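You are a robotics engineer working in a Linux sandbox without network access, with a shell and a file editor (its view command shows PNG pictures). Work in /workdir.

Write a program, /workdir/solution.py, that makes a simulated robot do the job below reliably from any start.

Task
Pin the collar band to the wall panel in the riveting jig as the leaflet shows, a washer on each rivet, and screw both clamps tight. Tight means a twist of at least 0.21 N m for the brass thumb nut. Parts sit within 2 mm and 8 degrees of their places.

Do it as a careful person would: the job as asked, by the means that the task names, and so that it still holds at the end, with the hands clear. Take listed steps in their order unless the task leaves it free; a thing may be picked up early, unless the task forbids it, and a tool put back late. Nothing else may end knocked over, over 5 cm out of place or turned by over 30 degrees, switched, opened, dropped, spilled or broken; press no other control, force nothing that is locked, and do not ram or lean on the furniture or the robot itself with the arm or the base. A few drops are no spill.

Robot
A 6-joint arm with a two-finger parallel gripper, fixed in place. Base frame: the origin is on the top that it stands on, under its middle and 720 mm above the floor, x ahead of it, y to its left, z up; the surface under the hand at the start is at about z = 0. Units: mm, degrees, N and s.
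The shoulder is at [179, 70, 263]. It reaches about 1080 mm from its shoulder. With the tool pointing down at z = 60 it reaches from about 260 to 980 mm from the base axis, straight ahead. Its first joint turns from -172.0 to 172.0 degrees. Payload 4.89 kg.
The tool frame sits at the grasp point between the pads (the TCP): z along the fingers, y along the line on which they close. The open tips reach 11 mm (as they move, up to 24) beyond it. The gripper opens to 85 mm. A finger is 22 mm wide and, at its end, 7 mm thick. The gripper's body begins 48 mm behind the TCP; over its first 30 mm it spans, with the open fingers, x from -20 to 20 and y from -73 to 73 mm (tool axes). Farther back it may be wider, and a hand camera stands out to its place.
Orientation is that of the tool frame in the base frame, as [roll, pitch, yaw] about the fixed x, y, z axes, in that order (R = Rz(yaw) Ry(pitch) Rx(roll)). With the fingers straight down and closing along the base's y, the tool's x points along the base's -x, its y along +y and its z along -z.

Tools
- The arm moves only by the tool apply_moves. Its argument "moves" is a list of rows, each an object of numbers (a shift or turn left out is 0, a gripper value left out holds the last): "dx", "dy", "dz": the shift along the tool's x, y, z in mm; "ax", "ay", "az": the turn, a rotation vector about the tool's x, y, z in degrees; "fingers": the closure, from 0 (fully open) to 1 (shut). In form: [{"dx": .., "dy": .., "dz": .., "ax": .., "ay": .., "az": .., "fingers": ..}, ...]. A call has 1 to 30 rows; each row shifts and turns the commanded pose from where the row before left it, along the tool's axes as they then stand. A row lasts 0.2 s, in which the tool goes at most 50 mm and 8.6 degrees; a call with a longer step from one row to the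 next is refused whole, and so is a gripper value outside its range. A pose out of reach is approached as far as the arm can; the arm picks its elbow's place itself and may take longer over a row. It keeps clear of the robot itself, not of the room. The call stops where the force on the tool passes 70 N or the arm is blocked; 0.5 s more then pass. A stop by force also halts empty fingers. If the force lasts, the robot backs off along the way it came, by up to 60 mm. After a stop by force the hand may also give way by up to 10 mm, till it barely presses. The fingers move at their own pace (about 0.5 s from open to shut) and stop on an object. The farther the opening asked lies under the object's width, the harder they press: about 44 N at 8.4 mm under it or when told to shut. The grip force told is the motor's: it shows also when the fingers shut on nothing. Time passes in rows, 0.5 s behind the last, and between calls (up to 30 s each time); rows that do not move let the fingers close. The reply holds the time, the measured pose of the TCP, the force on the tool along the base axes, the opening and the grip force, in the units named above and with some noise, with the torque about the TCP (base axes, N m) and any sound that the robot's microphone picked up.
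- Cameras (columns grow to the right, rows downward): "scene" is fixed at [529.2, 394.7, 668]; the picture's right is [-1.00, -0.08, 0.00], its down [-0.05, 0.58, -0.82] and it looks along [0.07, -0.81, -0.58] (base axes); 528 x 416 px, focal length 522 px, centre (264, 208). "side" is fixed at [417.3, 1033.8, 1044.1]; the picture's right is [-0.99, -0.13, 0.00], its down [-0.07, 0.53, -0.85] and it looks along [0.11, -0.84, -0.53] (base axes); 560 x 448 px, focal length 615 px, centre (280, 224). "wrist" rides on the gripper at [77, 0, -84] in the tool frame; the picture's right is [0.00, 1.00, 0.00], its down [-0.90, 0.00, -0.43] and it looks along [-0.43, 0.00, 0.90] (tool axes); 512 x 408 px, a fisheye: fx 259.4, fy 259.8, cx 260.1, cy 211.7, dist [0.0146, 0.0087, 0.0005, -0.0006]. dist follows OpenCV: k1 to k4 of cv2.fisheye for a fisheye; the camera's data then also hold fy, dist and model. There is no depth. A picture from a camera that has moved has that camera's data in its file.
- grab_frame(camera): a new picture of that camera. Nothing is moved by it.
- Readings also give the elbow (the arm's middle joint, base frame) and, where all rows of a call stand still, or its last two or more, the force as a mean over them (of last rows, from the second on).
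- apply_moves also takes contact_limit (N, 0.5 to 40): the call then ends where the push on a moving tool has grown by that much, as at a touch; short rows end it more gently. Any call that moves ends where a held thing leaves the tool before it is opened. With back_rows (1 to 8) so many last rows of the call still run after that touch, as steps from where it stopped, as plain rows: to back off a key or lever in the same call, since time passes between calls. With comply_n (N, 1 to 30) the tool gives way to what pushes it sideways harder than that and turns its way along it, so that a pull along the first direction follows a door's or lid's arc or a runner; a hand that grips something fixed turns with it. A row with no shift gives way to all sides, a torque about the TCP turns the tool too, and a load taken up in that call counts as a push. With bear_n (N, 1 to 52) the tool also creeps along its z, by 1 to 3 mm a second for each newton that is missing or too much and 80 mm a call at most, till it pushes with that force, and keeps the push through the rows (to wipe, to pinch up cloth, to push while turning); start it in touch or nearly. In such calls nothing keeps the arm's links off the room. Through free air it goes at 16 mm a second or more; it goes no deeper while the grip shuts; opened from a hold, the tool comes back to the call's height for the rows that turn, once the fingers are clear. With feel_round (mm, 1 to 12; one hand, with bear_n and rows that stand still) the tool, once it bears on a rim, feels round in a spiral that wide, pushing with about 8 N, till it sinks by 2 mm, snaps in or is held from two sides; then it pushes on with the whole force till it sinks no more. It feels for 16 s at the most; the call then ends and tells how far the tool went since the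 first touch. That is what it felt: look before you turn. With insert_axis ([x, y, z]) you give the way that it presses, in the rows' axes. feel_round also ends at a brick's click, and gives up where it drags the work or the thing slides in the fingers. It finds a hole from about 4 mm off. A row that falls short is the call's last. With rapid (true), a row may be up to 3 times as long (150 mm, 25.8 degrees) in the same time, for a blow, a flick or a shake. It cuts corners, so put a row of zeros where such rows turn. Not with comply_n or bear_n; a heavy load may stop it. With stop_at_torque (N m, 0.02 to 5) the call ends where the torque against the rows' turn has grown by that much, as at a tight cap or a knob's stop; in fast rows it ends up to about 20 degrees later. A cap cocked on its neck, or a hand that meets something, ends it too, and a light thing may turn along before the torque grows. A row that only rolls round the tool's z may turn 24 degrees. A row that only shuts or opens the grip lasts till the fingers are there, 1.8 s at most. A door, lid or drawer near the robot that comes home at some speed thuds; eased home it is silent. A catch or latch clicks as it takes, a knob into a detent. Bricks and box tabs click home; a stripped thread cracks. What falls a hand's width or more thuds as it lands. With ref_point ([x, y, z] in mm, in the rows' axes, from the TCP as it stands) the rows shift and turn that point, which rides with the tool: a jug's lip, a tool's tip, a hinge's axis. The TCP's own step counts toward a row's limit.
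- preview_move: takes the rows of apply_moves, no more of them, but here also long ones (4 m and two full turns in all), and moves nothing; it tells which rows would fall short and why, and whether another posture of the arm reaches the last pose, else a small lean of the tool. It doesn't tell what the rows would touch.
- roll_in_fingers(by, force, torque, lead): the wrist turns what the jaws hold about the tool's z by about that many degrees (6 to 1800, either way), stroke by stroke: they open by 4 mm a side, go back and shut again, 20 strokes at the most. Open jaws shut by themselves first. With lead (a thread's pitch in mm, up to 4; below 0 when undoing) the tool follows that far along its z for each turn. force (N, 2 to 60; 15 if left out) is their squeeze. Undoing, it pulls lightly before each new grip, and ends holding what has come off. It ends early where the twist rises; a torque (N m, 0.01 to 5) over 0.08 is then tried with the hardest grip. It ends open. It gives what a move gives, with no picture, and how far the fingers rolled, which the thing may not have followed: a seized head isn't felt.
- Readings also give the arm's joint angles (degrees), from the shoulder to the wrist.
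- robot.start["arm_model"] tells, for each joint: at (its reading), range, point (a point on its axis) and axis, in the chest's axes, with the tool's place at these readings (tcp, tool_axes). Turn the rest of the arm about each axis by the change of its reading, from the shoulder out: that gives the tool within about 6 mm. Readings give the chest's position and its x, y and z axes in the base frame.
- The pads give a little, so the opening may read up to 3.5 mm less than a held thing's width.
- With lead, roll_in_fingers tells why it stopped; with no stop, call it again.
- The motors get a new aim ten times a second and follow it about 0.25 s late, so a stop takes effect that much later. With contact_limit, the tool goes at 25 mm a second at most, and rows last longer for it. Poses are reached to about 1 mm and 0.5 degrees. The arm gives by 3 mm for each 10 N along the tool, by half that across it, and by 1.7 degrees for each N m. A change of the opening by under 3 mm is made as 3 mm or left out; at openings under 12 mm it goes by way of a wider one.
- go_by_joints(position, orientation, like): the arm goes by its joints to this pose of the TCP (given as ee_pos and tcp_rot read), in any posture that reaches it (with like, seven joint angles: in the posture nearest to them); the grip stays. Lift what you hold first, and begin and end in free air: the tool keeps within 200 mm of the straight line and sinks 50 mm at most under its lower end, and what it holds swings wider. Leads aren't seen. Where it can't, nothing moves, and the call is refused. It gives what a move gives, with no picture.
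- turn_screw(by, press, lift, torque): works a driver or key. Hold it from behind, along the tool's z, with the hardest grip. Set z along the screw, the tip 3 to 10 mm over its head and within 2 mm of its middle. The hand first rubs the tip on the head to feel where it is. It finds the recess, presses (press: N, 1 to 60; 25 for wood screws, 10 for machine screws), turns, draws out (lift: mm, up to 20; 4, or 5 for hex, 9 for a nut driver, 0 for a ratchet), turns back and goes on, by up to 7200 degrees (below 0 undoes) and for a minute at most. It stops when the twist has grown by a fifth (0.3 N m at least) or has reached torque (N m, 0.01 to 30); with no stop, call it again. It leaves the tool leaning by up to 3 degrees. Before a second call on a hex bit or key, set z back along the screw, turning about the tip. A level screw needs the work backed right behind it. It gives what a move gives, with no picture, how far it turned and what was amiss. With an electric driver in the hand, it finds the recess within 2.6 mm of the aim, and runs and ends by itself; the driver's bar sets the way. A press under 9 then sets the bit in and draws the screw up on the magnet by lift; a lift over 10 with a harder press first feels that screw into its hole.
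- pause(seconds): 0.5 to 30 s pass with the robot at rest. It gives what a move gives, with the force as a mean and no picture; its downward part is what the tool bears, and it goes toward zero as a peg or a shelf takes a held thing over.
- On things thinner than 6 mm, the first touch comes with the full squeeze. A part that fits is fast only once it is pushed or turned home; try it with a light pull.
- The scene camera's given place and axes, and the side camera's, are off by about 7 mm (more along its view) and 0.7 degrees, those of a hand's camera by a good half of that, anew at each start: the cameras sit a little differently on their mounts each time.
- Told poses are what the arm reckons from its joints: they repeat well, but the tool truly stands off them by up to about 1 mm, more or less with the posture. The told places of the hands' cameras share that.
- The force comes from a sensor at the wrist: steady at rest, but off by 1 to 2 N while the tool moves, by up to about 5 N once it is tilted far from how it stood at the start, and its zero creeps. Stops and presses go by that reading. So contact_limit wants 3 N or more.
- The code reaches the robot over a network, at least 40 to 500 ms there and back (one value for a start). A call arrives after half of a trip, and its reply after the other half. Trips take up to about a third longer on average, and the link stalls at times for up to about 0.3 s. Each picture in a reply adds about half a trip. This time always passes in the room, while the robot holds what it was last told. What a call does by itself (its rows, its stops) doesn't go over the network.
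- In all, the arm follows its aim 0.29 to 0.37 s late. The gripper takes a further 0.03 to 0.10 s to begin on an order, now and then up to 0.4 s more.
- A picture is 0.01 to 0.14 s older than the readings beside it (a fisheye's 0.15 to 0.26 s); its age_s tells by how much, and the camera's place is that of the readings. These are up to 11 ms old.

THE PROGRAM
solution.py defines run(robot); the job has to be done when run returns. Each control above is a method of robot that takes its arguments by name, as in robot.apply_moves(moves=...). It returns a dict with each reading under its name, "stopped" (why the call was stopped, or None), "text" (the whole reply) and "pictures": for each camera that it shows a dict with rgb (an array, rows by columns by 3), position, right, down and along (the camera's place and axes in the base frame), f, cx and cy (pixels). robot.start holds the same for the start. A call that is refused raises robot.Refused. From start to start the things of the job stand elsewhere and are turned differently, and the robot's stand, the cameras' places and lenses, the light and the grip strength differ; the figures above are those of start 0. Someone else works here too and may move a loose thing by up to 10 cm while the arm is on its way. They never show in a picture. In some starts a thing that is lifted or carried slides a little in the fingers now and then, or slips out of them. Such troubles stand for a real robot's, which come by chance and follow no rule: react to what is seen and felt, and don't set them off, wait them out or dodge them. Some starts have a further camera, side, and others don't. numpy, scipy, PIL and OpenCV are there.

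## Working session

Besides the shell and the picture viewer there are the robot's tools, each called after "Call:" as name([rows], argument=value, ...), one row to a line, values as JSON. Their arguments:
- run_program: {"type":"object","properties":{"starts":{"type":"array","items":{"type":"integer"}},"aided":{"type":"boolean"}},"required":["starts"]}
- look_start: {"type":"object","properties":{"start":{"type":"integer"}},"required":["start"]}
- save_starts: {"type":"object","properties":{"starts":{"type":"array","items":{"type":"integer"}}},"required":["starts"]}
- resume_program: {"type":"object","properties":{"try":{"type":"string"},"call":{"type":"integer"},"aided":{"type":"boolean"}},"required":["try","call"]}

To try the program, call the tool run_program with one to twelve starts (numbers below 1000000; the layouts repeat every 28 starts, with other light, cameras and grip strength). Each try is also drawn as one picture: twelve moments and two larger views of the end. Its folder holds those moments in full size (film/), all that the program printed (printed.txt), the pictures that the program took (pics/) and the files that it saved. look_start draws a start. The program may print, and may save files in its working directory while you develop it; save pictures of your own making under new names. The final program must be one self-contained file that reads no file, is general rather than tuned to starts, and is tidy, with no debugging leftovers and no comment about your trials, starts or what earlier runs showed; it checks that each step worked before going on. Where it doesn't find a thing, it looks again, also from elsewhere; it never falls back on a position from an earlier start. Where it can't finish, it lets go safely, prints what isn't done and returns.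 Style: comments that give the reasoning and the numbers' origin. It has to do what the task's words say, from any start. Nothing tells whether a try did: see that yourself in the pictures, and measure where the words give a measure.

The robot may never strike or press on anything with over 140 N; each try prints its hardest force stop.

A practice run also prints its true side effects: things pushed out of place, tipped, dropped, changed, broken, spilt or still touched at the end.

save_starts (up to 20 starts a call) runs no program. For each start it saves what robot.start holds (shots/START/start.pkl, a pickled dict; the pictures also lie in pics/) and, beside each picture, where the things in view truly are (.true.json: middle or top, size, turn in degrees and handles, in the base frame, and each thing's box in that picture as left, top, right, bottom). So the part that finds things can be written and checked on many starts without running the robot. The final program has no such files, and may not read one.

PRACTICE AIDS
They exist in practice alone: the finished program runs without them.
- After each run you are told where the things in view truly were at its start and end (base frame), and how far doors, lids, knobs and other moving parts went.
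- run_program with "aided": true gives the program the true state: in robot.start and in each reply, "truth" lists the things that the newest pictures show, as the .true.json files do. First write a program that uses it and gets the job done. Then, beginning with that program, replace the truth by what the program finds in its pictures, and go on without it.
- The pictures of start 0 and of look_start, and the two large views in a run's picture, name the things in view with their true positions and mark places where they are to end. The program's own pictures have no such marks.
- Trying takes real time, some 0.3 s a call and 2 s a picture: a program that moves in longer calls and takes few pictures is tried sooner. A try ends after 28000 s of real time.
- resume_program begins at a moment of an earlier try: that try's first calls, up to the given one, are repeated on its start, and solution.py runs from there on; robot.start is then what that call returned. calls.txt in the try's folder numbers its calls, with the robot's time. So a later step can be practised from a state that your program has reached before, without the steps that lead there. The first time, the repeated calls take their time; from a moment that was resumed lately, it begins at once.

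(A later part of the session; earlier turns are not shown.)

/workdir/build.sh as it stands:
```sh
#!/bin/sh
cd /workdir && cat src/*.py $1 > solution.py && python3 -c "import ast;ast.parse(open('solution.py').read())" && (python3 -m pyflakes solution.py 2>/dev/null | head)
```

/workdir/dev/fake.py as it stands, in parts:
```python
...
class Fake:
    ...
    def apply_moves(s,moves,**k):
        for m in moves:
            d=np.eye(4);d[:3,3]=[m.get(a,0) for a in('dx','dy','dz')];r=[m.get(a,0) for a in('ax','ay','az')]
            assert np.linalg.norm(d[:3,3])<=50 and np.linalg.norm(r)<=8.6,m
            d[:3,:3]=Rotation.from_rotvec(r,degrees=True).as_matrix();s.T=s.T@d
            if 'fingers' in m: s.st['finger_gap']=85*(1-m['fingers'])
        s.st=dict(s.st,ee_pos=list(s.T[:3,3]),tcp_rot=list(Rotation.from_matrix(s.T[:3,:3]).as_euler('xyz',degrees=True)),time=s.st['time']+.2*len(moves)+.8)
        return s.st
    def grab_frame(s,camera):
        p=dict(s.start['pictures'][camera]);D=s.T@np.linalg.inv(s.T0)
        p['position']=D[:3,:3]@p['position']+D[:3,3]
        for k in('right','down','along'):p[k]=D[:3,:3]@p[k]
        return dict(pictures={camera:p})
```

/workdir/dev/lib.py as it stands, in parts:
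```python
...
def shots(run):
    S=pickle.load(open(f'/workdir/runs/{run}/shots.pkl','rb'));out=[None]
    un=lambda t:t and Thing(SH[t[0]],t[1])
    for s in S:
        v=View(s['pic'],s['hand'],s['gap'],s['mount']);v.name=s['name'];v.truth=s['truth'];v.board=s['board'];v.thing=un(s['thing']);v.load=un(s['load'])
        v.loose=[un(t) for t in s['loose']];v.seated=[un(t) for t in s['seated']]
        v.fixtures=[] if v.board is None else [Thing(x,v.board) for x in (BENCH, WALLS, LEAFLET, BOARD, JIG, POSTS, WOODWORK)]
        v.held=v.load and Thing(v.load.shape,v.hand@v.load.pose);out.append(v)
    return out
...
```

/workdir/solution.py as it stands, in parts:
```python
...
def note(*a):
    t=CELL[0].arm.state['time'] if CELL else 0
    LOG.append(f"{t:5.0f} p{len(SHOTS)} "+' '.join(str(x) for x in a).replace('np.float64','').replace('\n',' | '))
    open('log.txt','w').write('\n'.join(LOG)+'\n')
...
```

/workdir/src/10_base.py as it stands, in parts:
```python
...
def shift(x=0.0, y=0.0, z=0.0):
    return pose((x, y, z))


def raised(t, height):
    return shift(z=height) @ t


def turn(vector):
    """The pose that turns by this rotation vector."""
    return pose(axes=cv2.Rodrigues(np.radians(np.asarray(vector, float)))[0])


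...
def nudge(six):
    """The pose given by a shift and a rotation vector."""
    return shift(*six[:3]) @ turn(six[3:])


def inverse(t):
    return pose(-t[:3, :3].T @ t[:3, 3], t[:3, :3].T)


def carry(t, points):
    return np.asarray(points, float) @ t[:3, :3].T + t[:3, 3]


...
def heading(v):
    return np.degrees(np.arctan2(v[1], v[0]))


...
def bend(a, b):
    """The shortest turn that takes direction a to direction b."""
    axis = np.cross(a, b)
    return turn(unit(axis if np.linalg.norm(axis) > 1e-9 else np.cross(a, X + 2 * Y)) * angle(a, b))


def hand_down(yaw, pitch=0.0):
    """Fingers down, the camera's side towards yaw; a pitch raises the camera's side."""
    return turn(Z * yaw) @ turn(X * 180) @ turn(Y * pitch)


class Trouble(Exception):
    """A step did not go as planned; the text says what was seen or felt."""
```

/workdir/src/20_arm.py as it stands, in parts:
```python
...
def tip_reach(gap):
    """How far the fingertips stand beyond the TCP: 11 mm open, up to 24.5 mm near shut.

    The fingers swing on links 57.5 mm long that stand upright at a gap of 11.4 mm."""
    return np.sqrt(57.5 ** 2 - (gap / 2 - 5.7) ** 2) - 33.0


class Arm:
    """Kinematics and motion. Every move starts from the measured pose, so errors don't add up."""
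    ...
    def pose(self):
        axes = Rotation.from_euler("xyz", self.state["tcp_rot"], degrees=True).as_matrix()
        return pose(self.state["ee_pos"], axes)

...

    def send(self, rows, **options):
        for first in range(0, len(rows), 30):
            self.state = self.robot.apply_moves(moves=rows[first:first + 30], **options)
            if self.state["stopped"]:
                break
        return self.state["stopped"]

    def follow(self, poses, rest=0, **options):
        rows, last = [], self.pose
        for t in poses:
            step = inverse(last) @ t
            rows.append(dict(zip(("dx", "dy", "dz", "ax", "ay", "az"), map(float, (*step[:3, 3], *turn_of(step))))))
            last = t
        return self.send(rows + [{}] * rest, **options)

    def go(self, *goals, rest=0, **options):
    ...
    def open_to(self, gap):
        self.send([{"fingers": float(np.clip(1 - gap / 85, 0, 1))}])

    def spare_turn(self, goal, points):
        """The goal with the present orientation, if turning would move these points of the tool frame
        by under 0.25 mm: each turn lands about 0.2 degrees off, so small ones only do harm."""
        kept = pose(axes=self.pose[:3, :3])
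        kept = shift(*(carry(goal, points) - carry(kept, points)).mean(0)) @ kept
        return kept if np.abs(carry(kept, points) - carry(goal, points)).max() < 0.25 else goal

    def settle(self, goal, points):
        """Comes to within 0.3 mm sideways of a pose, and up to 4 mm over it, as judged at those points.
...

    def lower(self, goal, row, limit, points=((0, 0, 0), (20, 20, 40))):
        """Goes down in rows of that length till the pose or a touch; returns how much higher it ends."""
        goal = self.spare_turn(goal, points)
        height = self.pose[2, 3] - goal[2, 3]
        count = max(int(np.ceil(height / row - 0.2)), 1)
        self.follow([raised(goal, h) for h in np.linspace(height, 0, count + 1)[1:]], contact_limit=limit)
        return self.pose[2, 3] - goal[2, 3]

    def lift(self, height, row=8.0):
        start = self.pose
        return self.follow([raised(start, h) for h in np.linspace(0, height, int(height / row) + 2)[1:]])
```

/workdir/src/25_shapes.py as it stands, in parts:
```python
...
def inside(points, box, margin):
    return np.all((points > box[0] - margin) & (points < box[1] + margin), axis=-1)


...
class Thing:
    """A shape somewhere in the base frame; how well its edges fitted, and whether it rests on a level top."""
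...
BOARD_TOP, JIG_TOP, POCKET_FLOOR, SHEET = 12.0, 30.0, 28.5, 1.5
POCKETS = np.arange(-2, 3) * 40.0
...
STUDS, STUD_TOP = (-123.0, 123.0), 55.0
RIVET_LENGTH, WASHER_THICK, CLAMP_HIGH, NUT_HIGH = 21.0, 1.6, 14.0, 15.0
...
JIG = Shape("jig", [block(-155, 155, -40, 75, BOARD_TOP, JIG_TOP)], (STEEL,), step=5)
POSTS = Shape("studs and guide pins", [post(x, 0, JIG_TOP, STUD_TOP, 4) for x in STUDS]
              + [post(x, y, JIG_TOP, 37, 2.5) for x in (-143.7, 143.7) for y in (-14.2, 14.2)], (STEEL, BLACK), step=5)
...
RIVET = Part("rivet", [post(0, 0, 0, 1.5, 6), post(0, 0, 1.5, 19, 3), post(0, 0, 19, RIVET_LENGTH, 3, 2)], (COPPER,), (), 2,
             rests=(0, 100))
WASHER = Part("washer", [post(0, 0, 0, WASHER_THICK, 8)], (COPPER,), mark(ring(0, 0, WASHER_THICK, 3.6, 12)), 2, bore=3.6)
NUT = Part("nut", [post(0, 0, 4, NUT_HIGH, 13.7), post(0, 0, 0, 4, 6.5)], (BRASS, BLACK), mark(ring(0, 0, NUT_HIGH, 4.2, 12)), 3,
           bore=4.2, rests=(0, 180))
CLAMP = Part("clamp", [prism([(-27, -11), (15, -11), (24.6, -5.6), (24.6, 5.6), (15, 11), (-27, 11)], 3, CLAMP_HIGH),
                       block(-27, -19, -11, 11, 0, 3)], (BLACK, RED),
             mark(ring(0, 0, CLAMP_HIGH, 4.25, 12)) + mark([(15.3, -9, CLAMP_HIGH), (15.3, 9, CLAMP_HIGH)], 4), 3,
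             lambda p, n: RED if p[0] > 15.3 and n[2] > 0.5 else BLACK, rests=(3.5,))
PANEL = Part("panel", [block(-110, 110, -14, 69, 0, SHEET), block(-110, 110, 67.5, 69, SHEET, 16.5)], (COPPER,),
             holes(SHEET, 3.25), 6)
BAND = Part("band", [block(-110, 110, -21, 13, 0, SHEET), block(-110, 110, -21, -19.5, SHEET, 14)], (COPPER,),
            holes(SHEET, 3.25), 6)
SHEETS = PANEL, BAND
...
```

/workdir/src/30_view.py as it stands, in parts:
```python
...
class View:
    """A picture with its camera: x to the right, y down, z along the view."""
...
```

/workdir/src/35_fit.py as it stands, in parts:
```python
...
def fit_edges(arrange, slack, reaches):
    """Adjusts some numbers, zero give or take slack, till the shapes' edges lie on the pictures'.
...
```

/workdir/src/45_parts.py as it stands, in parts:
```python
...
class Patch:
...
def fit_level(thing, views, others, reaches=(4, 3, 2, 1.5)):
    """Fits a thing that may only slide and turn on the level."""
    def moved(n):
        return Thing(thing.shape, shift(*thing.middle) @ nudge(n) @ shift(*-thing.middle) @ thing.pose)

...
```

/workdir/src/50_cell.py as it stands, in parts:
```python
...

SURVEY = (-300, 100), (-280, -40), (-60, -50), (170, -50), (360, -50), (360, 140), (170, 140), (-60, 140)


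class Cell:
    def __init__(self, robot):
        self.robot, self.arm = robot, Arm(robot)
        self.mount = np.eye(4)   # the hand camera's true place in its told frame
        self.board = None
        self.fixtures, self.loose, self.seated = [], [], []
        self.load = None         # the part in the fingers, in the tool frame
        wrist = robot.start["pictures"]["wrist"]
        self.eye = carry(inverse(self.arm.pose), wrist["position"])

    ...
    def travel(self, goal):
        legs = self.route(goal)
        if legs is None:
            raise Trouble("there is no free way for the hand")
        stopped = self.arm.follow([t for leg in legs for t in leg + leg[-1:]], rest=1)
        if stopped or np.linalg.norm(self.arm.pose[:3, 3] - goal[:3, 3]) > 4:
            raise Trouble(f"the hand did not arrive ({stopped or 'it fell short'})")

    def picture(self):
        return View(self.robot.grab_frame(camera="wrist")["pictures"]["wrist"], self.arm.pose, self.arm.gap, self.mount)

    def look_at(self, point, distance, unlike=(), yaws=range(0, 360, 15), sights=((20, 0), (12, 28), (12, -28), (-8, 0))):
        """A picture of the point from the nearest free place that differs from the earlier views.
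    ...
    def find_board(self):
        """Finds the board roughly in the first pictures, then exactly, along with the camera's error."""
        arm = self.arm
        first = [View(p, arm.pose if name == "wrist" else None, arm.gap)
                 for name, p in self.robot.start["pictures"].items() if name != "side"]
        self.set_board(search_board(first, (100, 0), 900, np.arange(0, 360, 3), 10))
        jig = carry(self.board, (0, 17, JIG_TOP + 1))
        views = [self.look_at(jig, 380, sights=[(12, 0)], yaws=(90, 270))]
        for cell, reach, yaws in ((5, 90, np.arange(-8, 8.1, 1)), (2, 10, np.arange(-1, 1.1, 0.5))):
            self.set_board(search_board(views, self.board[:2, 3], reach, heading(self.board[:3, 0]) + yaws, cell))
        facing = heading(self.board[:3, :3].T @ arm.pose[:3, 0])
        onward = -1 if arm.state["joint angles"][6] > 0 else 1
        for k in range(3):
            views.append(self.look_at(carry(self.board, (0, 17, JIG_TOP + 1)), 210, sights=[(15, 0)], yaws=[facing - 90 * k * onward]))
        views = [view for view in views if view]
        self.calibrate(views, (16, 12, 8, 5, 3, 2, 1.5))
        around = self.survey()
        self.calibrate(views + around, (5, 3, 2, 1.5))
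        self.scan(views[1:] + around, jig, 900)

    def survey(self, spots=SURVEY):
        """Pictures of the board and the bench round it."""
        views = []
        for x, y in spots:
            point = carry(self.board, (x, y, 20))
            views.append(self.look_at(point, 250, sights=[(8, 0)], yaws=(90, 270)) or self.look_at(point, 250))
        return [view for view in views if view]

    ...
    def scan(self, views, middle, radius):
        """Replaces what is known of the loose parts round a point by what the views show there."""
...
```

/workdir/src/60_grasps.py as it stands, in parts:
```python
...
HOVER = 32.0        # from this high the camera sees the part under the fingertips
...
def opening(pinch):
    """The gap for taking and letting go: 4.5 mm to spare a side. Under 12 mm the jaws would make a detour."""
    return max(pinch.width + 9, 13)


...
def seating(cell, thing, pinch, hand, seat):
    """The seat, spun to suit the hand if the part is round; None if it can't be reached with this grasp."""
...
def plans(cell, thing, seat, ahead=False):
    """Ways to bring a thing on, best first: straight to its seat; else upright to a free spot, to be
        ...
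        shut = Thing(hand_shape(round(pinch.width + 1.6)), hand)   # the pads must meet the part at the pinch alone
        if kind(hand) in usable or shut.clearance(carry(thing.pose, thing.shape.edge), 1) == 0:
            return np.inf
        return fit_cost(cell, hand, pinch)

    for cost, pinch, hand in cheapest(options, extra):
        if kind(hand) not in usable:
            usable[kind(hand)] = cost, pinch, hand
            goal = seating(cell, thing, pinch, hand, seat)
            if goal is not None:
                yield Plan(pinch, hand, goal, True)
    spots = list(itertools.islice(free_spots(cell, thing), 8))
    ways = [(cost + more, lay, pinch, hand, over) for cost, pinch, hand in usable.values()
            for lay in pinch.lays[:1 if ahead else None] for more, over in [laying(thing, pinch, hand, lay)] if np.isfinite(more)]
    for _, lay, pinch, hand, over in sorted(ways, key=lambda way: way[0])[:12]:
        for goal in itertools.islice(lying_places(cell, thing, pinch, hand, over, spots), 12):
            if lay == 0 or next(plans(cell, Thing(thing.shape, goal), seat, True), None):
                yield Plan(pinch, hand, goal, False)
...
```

```bash
cd /workdir && python3 - <<'EOF'
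import re
p='src/20_arm.py';s=open(p).read()
s=s.replace('''    def send(self, rows, **options):
        for first in range(0, len(rows), 30):
            self.state = self.robot.apply_moves(moves=rows[first:first + 30], **options)
            if self.state["stopped"]:
                break
        return self.state["stopped"]
''','''    def call(self, control, **arguments):
        """Runs one of the robot's controls; returns why it was stopped, if it was."""
        try:
            self.state = control(**arguments)
        except self.robot.Refused as refusal:
            raise Trouble(f"a move was refused ({refusal})") from None
        return self.state["stopped"]

    def send(self, rows, **options):
        for first in range(0, len(rows), 30):
            if self.call(self.robot.apply_moves, moves=rows[first:first + 30], **options):
                break
        return self.state["stopped"]
''')
s=s.replace('''    def lower(self, goal, row, limit, points=((0, 0, 0), (20, 20, 40))):
        """Goes down in rows of that length till the pose or a touch; returns how much higher it ends."""
        goal = self.spare_turn(goal, points)
        height = self.pose[2, 3] - goal[2, 3]
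        count = max(int(np.ceil(height / row - 0.2)), 1)
        self.follow([raised(goal, h) for h in np.linspace(height, 0, count + 1)[1:]], contact_limit=limit)
        return self.pose[2, 3] - goal[2, 3]
''','''    def lower(self, goal, row, limit, points):
        """Goes down in rows of that length till the pose or a touch of limit N; returns if it touched.

        The arm stops 0.35 s late, so each millimetre of a row adds about 5 N to a touch."""
        goal = self.spare_turn(goal, points)
        height = self.over(goal)
        count = max(int(np.ceil(height / row - 0.2)), 1)
        return bool(self.follow([raised(goal, h) for h in np.linspace(height, 0, count + 1)[1:]], contact_limit=limit))

    def over(self, goal):
        return self.pose[2, 3] - goal[2, 3]
''')
open(p,'w').write(s)
EOF
cat > src/70_handling.py <<'EOF'


# ---------------------------------------------------------------------------
# Handling one part
# ---------------------------------------------------------------------------

LEAD = 1.25         # the pitch of the M8 studs
TORQUE = 0.32       # half as much again as the 0.21 N m that count as tight, for the sensor's error
NUT_ENTRY = 3.5     # a nut drops this far over the stud's end before the thread meets
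SEARCH = (0, 0), (0, 0), (0.7, 0), (-0.7, 0), (0, 0.7), (0, -0.7)   # aims for one attempt after the other


def entry_height(shape, goal):
    """How far above its goal a part meets what guides it: the pocket's rim, the rivets' tips, the stud's end."""
    guide = JIG_TOP if shape is RIVET else STUD_TOP if shape in (CLAMP, NUT) else POCKET_FLOOR + RIVET_LENGTH
    return guide - goal[2, 3] - 3 * (shape is CLAMP)   # the clamp's hole begins 3 mm above its heel


def guided_points(shape):
    """The points of a part that have to meet their counterparts: the end holes, the clamp's hole and tail."""
    return [(-80, 0, 0), (80, 0, 0)] if shape in SHEETS else [(0, 0, 0), (-21, 0, 0)] if shape is CLAMP else [(0, 0, 0), (0, 0, 20)]


class Hand(Cell):
    def __init__(self, robot):
        super().__init__(robot)
        self.pinch = self.origin = self.empty_gap = None   # how the load is held, and where it came from

    def inspect(self, thing):
        """The thing as close pictures from two sides show it, or from three if it doesn't stand."""
        views, sheet = [], thing.shape in SHEETS
        for count in range(3):
            views += filter(None, [self.look_at(thing.middle + 4 * Z, 215 if sheet else 160, views)])
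            if count and views:
                same = [t for t in self.scan(views, thing.middle, 110 if sheet else 40) if t.shape is thing.shape]
                if not same:
                    raise Trouble(f"the {thing.shape.name} is not where it was seen")
                thing = min(same, key=lambda other: np.linalg.norm(other.middle - thing.middle))
                if thing.rests and thing.tilt < 10:
                    break
        return thing

    def take(self, thing, plan):
        """Takes a part, after a last look from straight over the grasp, and lifts it."""
        arm, name = self.arm, thing.shape.name
        arm.open_to(opening(plan.pinch))
        self.travel(raised(plan.hand, HOVER))
        seen, share = fit_level(thing, [self.picture()], [other for other in self.things if other is not thing])
        note("confirm", np.round(seen.middle - thing.middle, 1), round(share, 2), round(thing.fit, 2))
        if share < 0.6 * thing.fit:
            raise Trouble(f"the {name} is no longer where it was")
        hand = seen.pose @ inverse(thing.pose) @ plan.hand
        tips = [(x, 0, tip_reach(plan.pinch.width)) for x in (-11, 11)] + [(0, 0, 0)]
        if not arm.lower(raised(hand, 9), 3, 6, tips):
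            arm.settle(raised(hand, 3), tips)
            arm.lower(hand, 1, 4, tips)
        note("down", arm.state["stopped"], np.round((inverse(hand) @ arm.pose)[:3, 3], 1))
        if arm.over(hand) > 1.8:
            raise Trouble(f"the fingers met something beside the {name}")
        off = (inverse(arm.pose) @ hand)[:3, 3] * (1, 0, 1)   # the pads centre the part along y
        asked = plan.pinch.width - 2.8 if thing.shape is WASHER else 0   # a hard grip on its rim may flip a washer
        arm.open_to(asked)
        note("shut", arm.gap, arm.state["grasp_force"], arm.state["contact_force"])
        if not max(plan.pinch.width - 3.5, asked + 0.6 + (asked > 0)) < arm.gap < plan.pinch.width + 2:
            raise Trouble(f"the fingers shut to {arm.gap:.0f} mm on the {name}")
        self.loose.remove(thing)
        self.load = Thing(thing.shape, shift(*off) @ inverse(hand) @ seen.pose)
        self.pinch, self.origin, self.empty_gap = plan.pinch, seen.pose, (asked + arm.gap) / 2
        arm.lift(HOVER)
        self.check_grip()

    def holds(self):
        return self.load is not None and self.arm.gap > self.empty_gap

    def check_grip(self):
        if not self.holds():
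            raise Trouble(f"the {self.load.shape.name} slipped out of the fingers")

    def check_load(self, view):
        """Fits the part in the fingers, where it can slide along the pads and swing about the closing line.

        One view can't tell a shift towards the camera from a slide downwards. The grasp is good
        to half a millimetre, so whatever goes beyond that is put down to a slide."""
        shape, centre = self.load.shape, shift(*carry(self.load.pose, self.pinch.point))
        centre[:3, :3] = bend(Z, view.hand[:3, :3].T @ -Z)[:3, :3]

        def held(n):
            return Thing(shape, centre @ nudge(n) @ inverse(centre) @ self.load.pose)

        def arrange(n):
            return [(Thing(shape, view.hand @ held(n).pose), view, view.camera, self.things)]

        firm = (1.5, 0.5, 1, 1.5, 1.5, 1) if shape in SHEETS else (0.5, 0.2, 0.2, 0.3, 0.5, 0.3)
        slid = (1.5, 0.5, 4, 3, 6, 1) if shape in SHEETS else (0.4, 0.2, 4, 0.3, 3, 0.3)
        (numbers, (share,)), (moved, (moved_share,)) = (fit_edges(arrange, firm, (3, 2, 1.5)),
                                                        fit_edges(arrange, slid, (10, 7, 5, 3, 2, 1.5)))
        note("load", np.round(numbers, 1), round(share, 2), np.round(moved, 1), round(moved_share, 2), truth_off(self, held(numbers)))
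        if moved_share > share + 0.1 or abs(moved[2]) > 1.5 and moved_share > share - 0.05:
            numbers, share = moved, moved_share
        if share < 0.35:
            raise Trouble(f"the {shape.name} has shifted in the fingers")
        self.load = held(numbers)

    def anchor(self, view):
        """How far the jig stands off its reckoned place as this view sees it: the arm errs with its posture."""
        marks = [thing for thing in self.fixtures if thing.shape in (JIG, POSTS)]
        others = self.things + ([Thing(self.load.shape, view.hand @ self.load.pose)] if self.load else [])

        def arrange(n):
            return [(Thing(t.shape, shift(*n) @ t.pose), view, view.camera, [o for o in others if o is not t]) for t in marks]

        numbers, shares = fit_edges(arrange, (0.6, 0.6, 0.3), (3, 2, 1.5))
        note("anchor", np.round(self.board[:3, :3].T @ numbers, 2), np.round(shares, 2))
        return shift(*numbers)

    def aim(self, goal):
        """The hand's pose that brings the load to the goal. A round load keeps the spin that it has."""
        if self.load.shape.round:
            now = self.arm.pose @ self.load.pose
            goal = pose(goal[:3, 3], (bend(now[:3, 2], goal[:3, 2]) @ now)[:3, :3])
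        return goal @ inverse(self.load.pose)

    def release(self):
        """Lets go and lifts the hand clear; returns the part as it was let go."""
        thing, self.load = Thing(self.load.shape, self.arm.pose @ self.load.pose), None
        self.arm.open_to(max(opening(self.pinch), self.arm.gap))
        self.arm.lift(HOVER)
        return thing

    def set_down(self, goal):
        """Lowers the load at that pose till it touches, and lets go."""
        hand, points = goal @ inverse(self.load.pose), carry(self.load.pose, guided_points(self.load.shape))
        self.travel(raised(hand, HOVER))
        if not self.arm.lower(raised(hand, 10), 3, 5, points):
            self.arm.lower(raised(hand, -1), 1, 3, points)
        note("set down", round(self.arm.over(hand), 1), bool(self.arm.state["stopped"]))
        self.loose.append(self.release())

    def insert(self, goal):
        """Brings the load over its goal, sights it and the jig in one picture, and lowers it till it sits."""
        arm, shape = self.arm, self.load.shape
        entry = entry_height(shape, goal)
        self.travel(raised(goal @ inverse(self.load.pose), entry + 12))
        for offset in SEARCH:
            self.check_grip()
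            view = self.picture()
            self.check_load(view)
            hand = self.aim(shift(*self.board[:3, :2] @ offset) @ self.anchor(view) @ goal)
            points = carry(self.load.pose, guided_points(shape))
            arm.go(arm.spare_turn(raised(hand, entry + 8), points))
            arm.settle(raised(hand, entry + 2), points)
            note("off", np.round((carry(arm.pose, points) - carry(hand, points))[:, :2] @ self.board[:2, :2], 1).tolist())
            touched = arm.lower(raised(hand, 0 if shape is WASHER else -1.5), 1, 4, points)
            self.check_grip()
            note("in", round(arm.over(hand), 1), "of", round(entry, 1), touched, arm.state["contact_force"], arm.state["torque"])
            if shape in (CLAMP, NUT) and arm.over(hand) > entry - 2:
                # The stud's end is blunt and bears the push, so the hand may feel round for the hole.
                arm.send([{}] * 2, bear_n=8, feel_round=3, insert_axis=(arm.pose[:3, :3].T @ -Z).tolist())
                self.check_grip()
                note("felt", round(arm.over(hand), 1), np.round((arm.pose - hand)[:2, 3] @ self.board[:2, :2], 1), arm.state["text"].split("]]")[-1])
            if arm.over(hand) < (entry - 2 if shape is NUT else 1.2 if shape is RIVET else 3):
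                return
            arm.lift(entry + 12 - arm.over(hand))
        raise Trouble(f"the {shape.name} did not go on")

    def screw(self, seat):
        """Runs the held nut down its stud and tightens it, setting the hand true after each two turns."""
        arm = self.arm
        nut = arm.pose @ self.load.pose
        grip, turns = nut[2, 3] - seat[2, 3], 0.0
        level = arm.pose[2, 3] - nut[2, 3]
        while turns < (grip + 3) / LEAD:
            stopped = arm.call(self.robot.roll_in_fingers, by=720, force=15, torque=TORQUE, lead=LEAD)
            turns += arm.state["fingers rolled"] / 360
            note("roll", round(turns, 2), round(arm.pose[2, 3] - level - seat[2, 3], 1), stopped, np.round(arm.state["tcp_rot"], 1))
            height = seat[2, 3] + level + max(grip - LEAD * turns, 0)
            arm.go(shift(*nut[:2, 3], height) @ hand_down(heading(arm.pose[:3, 0])))
            if stopped:
                again = arm.call(self.robot.roll_in_fingers, by=45, force=15, torque=TORQUE, lead=LEAD)
                note("again", again, arm.state["fingers rolled"], arm.state["text"].split("]]")[-1])
                turns += arm.state["fingers rolled"] / 360
                if again and "twist" in again:
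                    return
        raise Trouble("the nut did not get tight")

    def sits(self, thing, views):
        """Do the views show the thing within 2 mm of its seat?"""
        others = [other for other in self.things if other is not thing]
        for view in views:
            expected = Thing(thing.shape, self.anchor(view) @ thing.pose)
            seen, share = fit_level(expected, [view], others, (3, 2, 1.5))
            off = np.abs(carry(seen.pose, guided_points(thing.shape)) - carry(expected.pose, guided_points(thing.shape))).max()
            note("sits", thing.shape.name, round(off, 1), round(share, 2))
            if share > 0.45 and off < 2:
                return True
        return False
EOF
cat > src/80_job.py <<'EOF'


# ---------------------------------------------------------------------------
# The job
# ---------------------------------------------------------------------------

def seats(board):
    """The leaflet's steps in their order: each part as it sits when it is in place."""
    return ([Thing(RIVET, board @ shift(x, 0, POCKET_FLOOR)) for x in POCKETS]
            + [Thing(PANEL, board @ shift(z=JIG_TOP)), Thing(BAND, board @ shift(z=JIG_TOP + SHEET))]
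            + [Thing(WASHER, board @ shift(x, 0, JIG_TOP + 2 * SHEET)) for x in POCKETS]
            + [Thing(CLAMP, board @ shift(x, 0, JIG_TOP) @ turn(Z * heading((-x, 0)))) for x in STUDS]
            + [Thing(NUT, board @ shift(x, 0, JIG_TOP + CLAMP_HIGH)) for x in STUDS])


class Job(Hand):
    def __init__(self, robot):
        super().__init__(robot)
        self.steps = []
        self.failures = []   # the places of parts that could not be brought on

    @property
    def open_steps(self):
        return [step for step in self.steps if step not in self.seated]

    def on_jig(self, thing):
        return inside(carry(inverse(self.board) @ thing.pose, thing.shape.edge)[:, :2], (JIG.box[0][:2], JIG.box[1][:2]), 0).any()

    def failed_at(self, thing):
        return sum(np.linalg.norm(place - thing.middle) < 15 for place in self.failures)

    def choose(self, shape):
        """The part to take next: whatever lies in the way on the jig, else the likeliest of that shape."""
        for look in range(3):
            wanted = [t for t in self.loose if t.shape is shape or self.on_jig(t)]
            if wanted:
                return max(wanted, key=lambda t: 3 * self.on_jig(t) + t.fit + t.rests - t.tilt / 100 - self.failed_at(t))
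            note("survey", look)
            self.scan(self.survey(SURVEYS[1 - look % 2]), self.board[:3, 3], 900)
        raise Trouble(f"no loose {shape.name} is to be seen")

    def advance(self, step):
        """Brings a part to the step's seat, or to a spot where it can be taken better."""
        thing = self.inspect(self.choose(step.shape))
        skipped = self.failed_at(thing)
        self.failures.append(thing.middle)
        options = list(itertools.islice(plans(self, thing, step.pose if thing.shape is step.shape else None), skipped + 1))
        if not options:
            raise Trouble(f"the fingers have no room at the {thing.shape.name}")
        plan = options[skipped % len(options)]
        note("==", thing.shape.name, np.round(carry(inverse(self.board), thing.middle), 1), round(thing.tilt), thing.info, plan.final, plan.pinch.cost, round(np.degrees(np.arcsin(plan.hand[2, 0]))))
        self.take(thing, plan)
        if not plan.final:
            self.set_down(plan.goal)
            return
        self.insert(plan.goal)
        if step.shape is NUT:
            self.screw(step.pose)
        self.release()
        first = self.picture()
        if not (self.sits(step, [first]) or self.sits(step, filter(None, [self.look_at(step.middle, 180, [first])]))):
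            raise Trouble(f"the {step.shape.name} does not sit in its place")
        self.seated.append(step)

    def review(self):
        """Looks at the jig from two sides: which of the next seats are taken, do the rivets still stand
        while nothing holds them, and does anything lie about?"""
        views, middle = [], carry(self.board, (0, 10, JIG_TOP))
        for _ in range(2):
            views += filter(None, [self.look_at(middle, 190, views, sights=[(12, 0), (-5, 0)], yaws=(90, 270))])
        shape = self.open_steps[0].shape
        for step in [s for s in self.open_steps if s.shape is shape and shape is not NUT]:
            if self.sits(step, views):
                self.seated.append(step)
        if all(thing.shape is RIVET for thing in self.seated):
            self.seated = [rivet for rivet in self.seated if self.sits(rivet, views)]
        self.scan(views, middle, 190)

    def recover(self):
        """Empties the hand, and looks at the place of the trouble and at the jig."""
        arm, place = self.arm, self.arm.pose[:3, 3] * (1, 1, 0) + 20 * Z
        if self.holds():
            arm.lift(HOVER)
            self.set_down(self.origin)
        elif self.load or arm.pose[2, 3] < 90:
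            self.load = None
            arm.open_to(max(arm.gap + 6, 13))
            arm.lift(HOVER)
        views = []
        for _ in range(2):
            views += filter(None, [self.look_at(place, 230, views, sights=[(8, 0)])])
        self.scan(views, place, 150)
        self.review()

    def assemble(self):
        self.find_board()
        self.steps = seats(self.board)
        tries, shaken = collections.Counter(), False
        while self.open_steps:
            step = self.open_steps[0]
            tries[step] += 1
            if tries[step] > 10:
                raise Trouble(f"ten tries did not bring a {step.shape.name} to its place")
            try:
                if shaken:
                    self.recover()
                else:
                    self.advance(step)
                    if step.shape is RIVET and self.open_steps[0].shape is PANEL:
                        self.review()
                shaken = False
            except Trouble as trouble:
                note("TROUBLE", trouble)
                shaken = True


def run(robot):
    job = Job(robot)
    try:
        job.assemble()
    except Trouble as trouble:
        print("Stopped:", trouble)
    job.arm.lift(60)
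    if job.open_steps:
        print("Not in place:", ", ".join(step.shape.name for step in job.open_steps))
EOF
python3 - <<'EOF'
p='/workdir/src/50_cell.py';s=open(p).read()
s=s.replace('''SURVEY = (-300, 100), (-280, -40), (-60, -50), (170, -50), (360, -50), (360, 140), (170, 140), (-60, 140)
''','''# Two rounds of places to look at, on the board's frame; the second lies between and round the first.
SURVEYS = (((-300, 100), (-280, -40), (-60, -50), (170, -50), (360, -50), (360, 140), (170, 140), (-60, 140)),
           ((-170, 130), (-170, -110), (50, -130), (260, -130), (450, -100), (450, 60), (270, 50), (440, 220), (260, 220),
            (50, 200)))
''').replace("around = self.survey()","around = self.survey(SURVEYS[0])").replace("def survey(self, spots=SURVEY):","def survey(self, spots):")
open(p,'w').write(s)
p='/workdir/src/60_grasps.py';s=open(p).read()
s=s.replace("goal = seating(cell, thing, pinch, hand, seat)\n","goal = None if seat is None else seating(cell, thing, pinch, hand, seat)\n")
open(p,'w').write(s)
EOF
cat > dev/trace.py <<'EOF'


import pickle,time,traceback,sys
LOG=[];SHOTS=[];CELL=[]
def note(*a):
    t=CELL[0].arm.state['time'] if CELL else 0
    LOG.append(f"{t:5.0f} c{NCALL[0]} p{len(SHOTS)} "+' '.join(str(x) for x in a).replace('np.float64','').replace('\n',' | '))
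    open('log.txt','w').write('\n'.join(LOG)+'\n')
def _pack(t): return t and (t.shape.name,t.pose.copy())
NCALL=[0]
def _picture(self):
    if not CELL: CELL.append(self)
    g=self.robot.grab_frame(camera='wrist');p=g['pictures']['wrist'];NCALL[0]+=1;f=sys._getframe(1)
    th=f.f_locals.get('thing') if f.f_code.co_name=='take' else f.f_locals.get('step')
    SHOTS.append(dict(name=f.f_code.co_name,pic=p,hand=self.arm.pose,gap=self.arm.gap,mount=self.mount,board=self.board,truth=g.get('truth'),thing=_pack(th),call=NCALL[0],
        load=_pack(self.load),loose=[_pack(t) for t in self.loose],seated=[_pack(t) for t in self.seated]))
    return View(p,self.arm.pose,self.arm.gap,self.mount)
Cell.picture=_picture
_call=Arm.call
def _counted(self,control,**k):
    NCALL[0]+=1;r=_call(self,control,**k)
    if r and 'as much as was asked' not in r or 'sound' in self.state['text']: note('STOP',r,self.gap,self.state['text'].split(']]')[-1][:150] if 'sound' in self.state['text'] else '')
    return r
Arm.call=_counted
def truth_off(cell,load):
    t=Thing(load.shape,cell.arm.pose@load.pose)
    c=[x for x in SHOTS[-1]['truth'] or [] if x['name'].endswith(load.shape.name)]
    if not c: return ''
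    x=min(c,key=lambda x:np.linalg.norm(x['centre']-t.middle))
    return f"true {np.round(cell.arm.pose[:3,:3].T@(x['centre']-t.middle),1)} tilt {x['tilt']}/{t.tilt:.0f}"
_run=run
def run(robot):
    np.set_printoptions(suppress=True,linewidth=200)
    t0=time.time()
    try: _run(robot)
    except Exception: note(traceback.format_exc()[-900:]);print(traceback.format_exc()[-300:])
    pickle.dump(SHOTS,open('shots.pkl','wb'))
    print('seated',len(CELL[0].seated),'sim',round(CELL[0].arm.state['time']),'real',round(time.time()-t0),'pics',len(SHOTS),'troubles',sum('TROUBLE' in l for l in LOG))
EOF
./build.sh dev/trace.py
```

```text
(no output)
```

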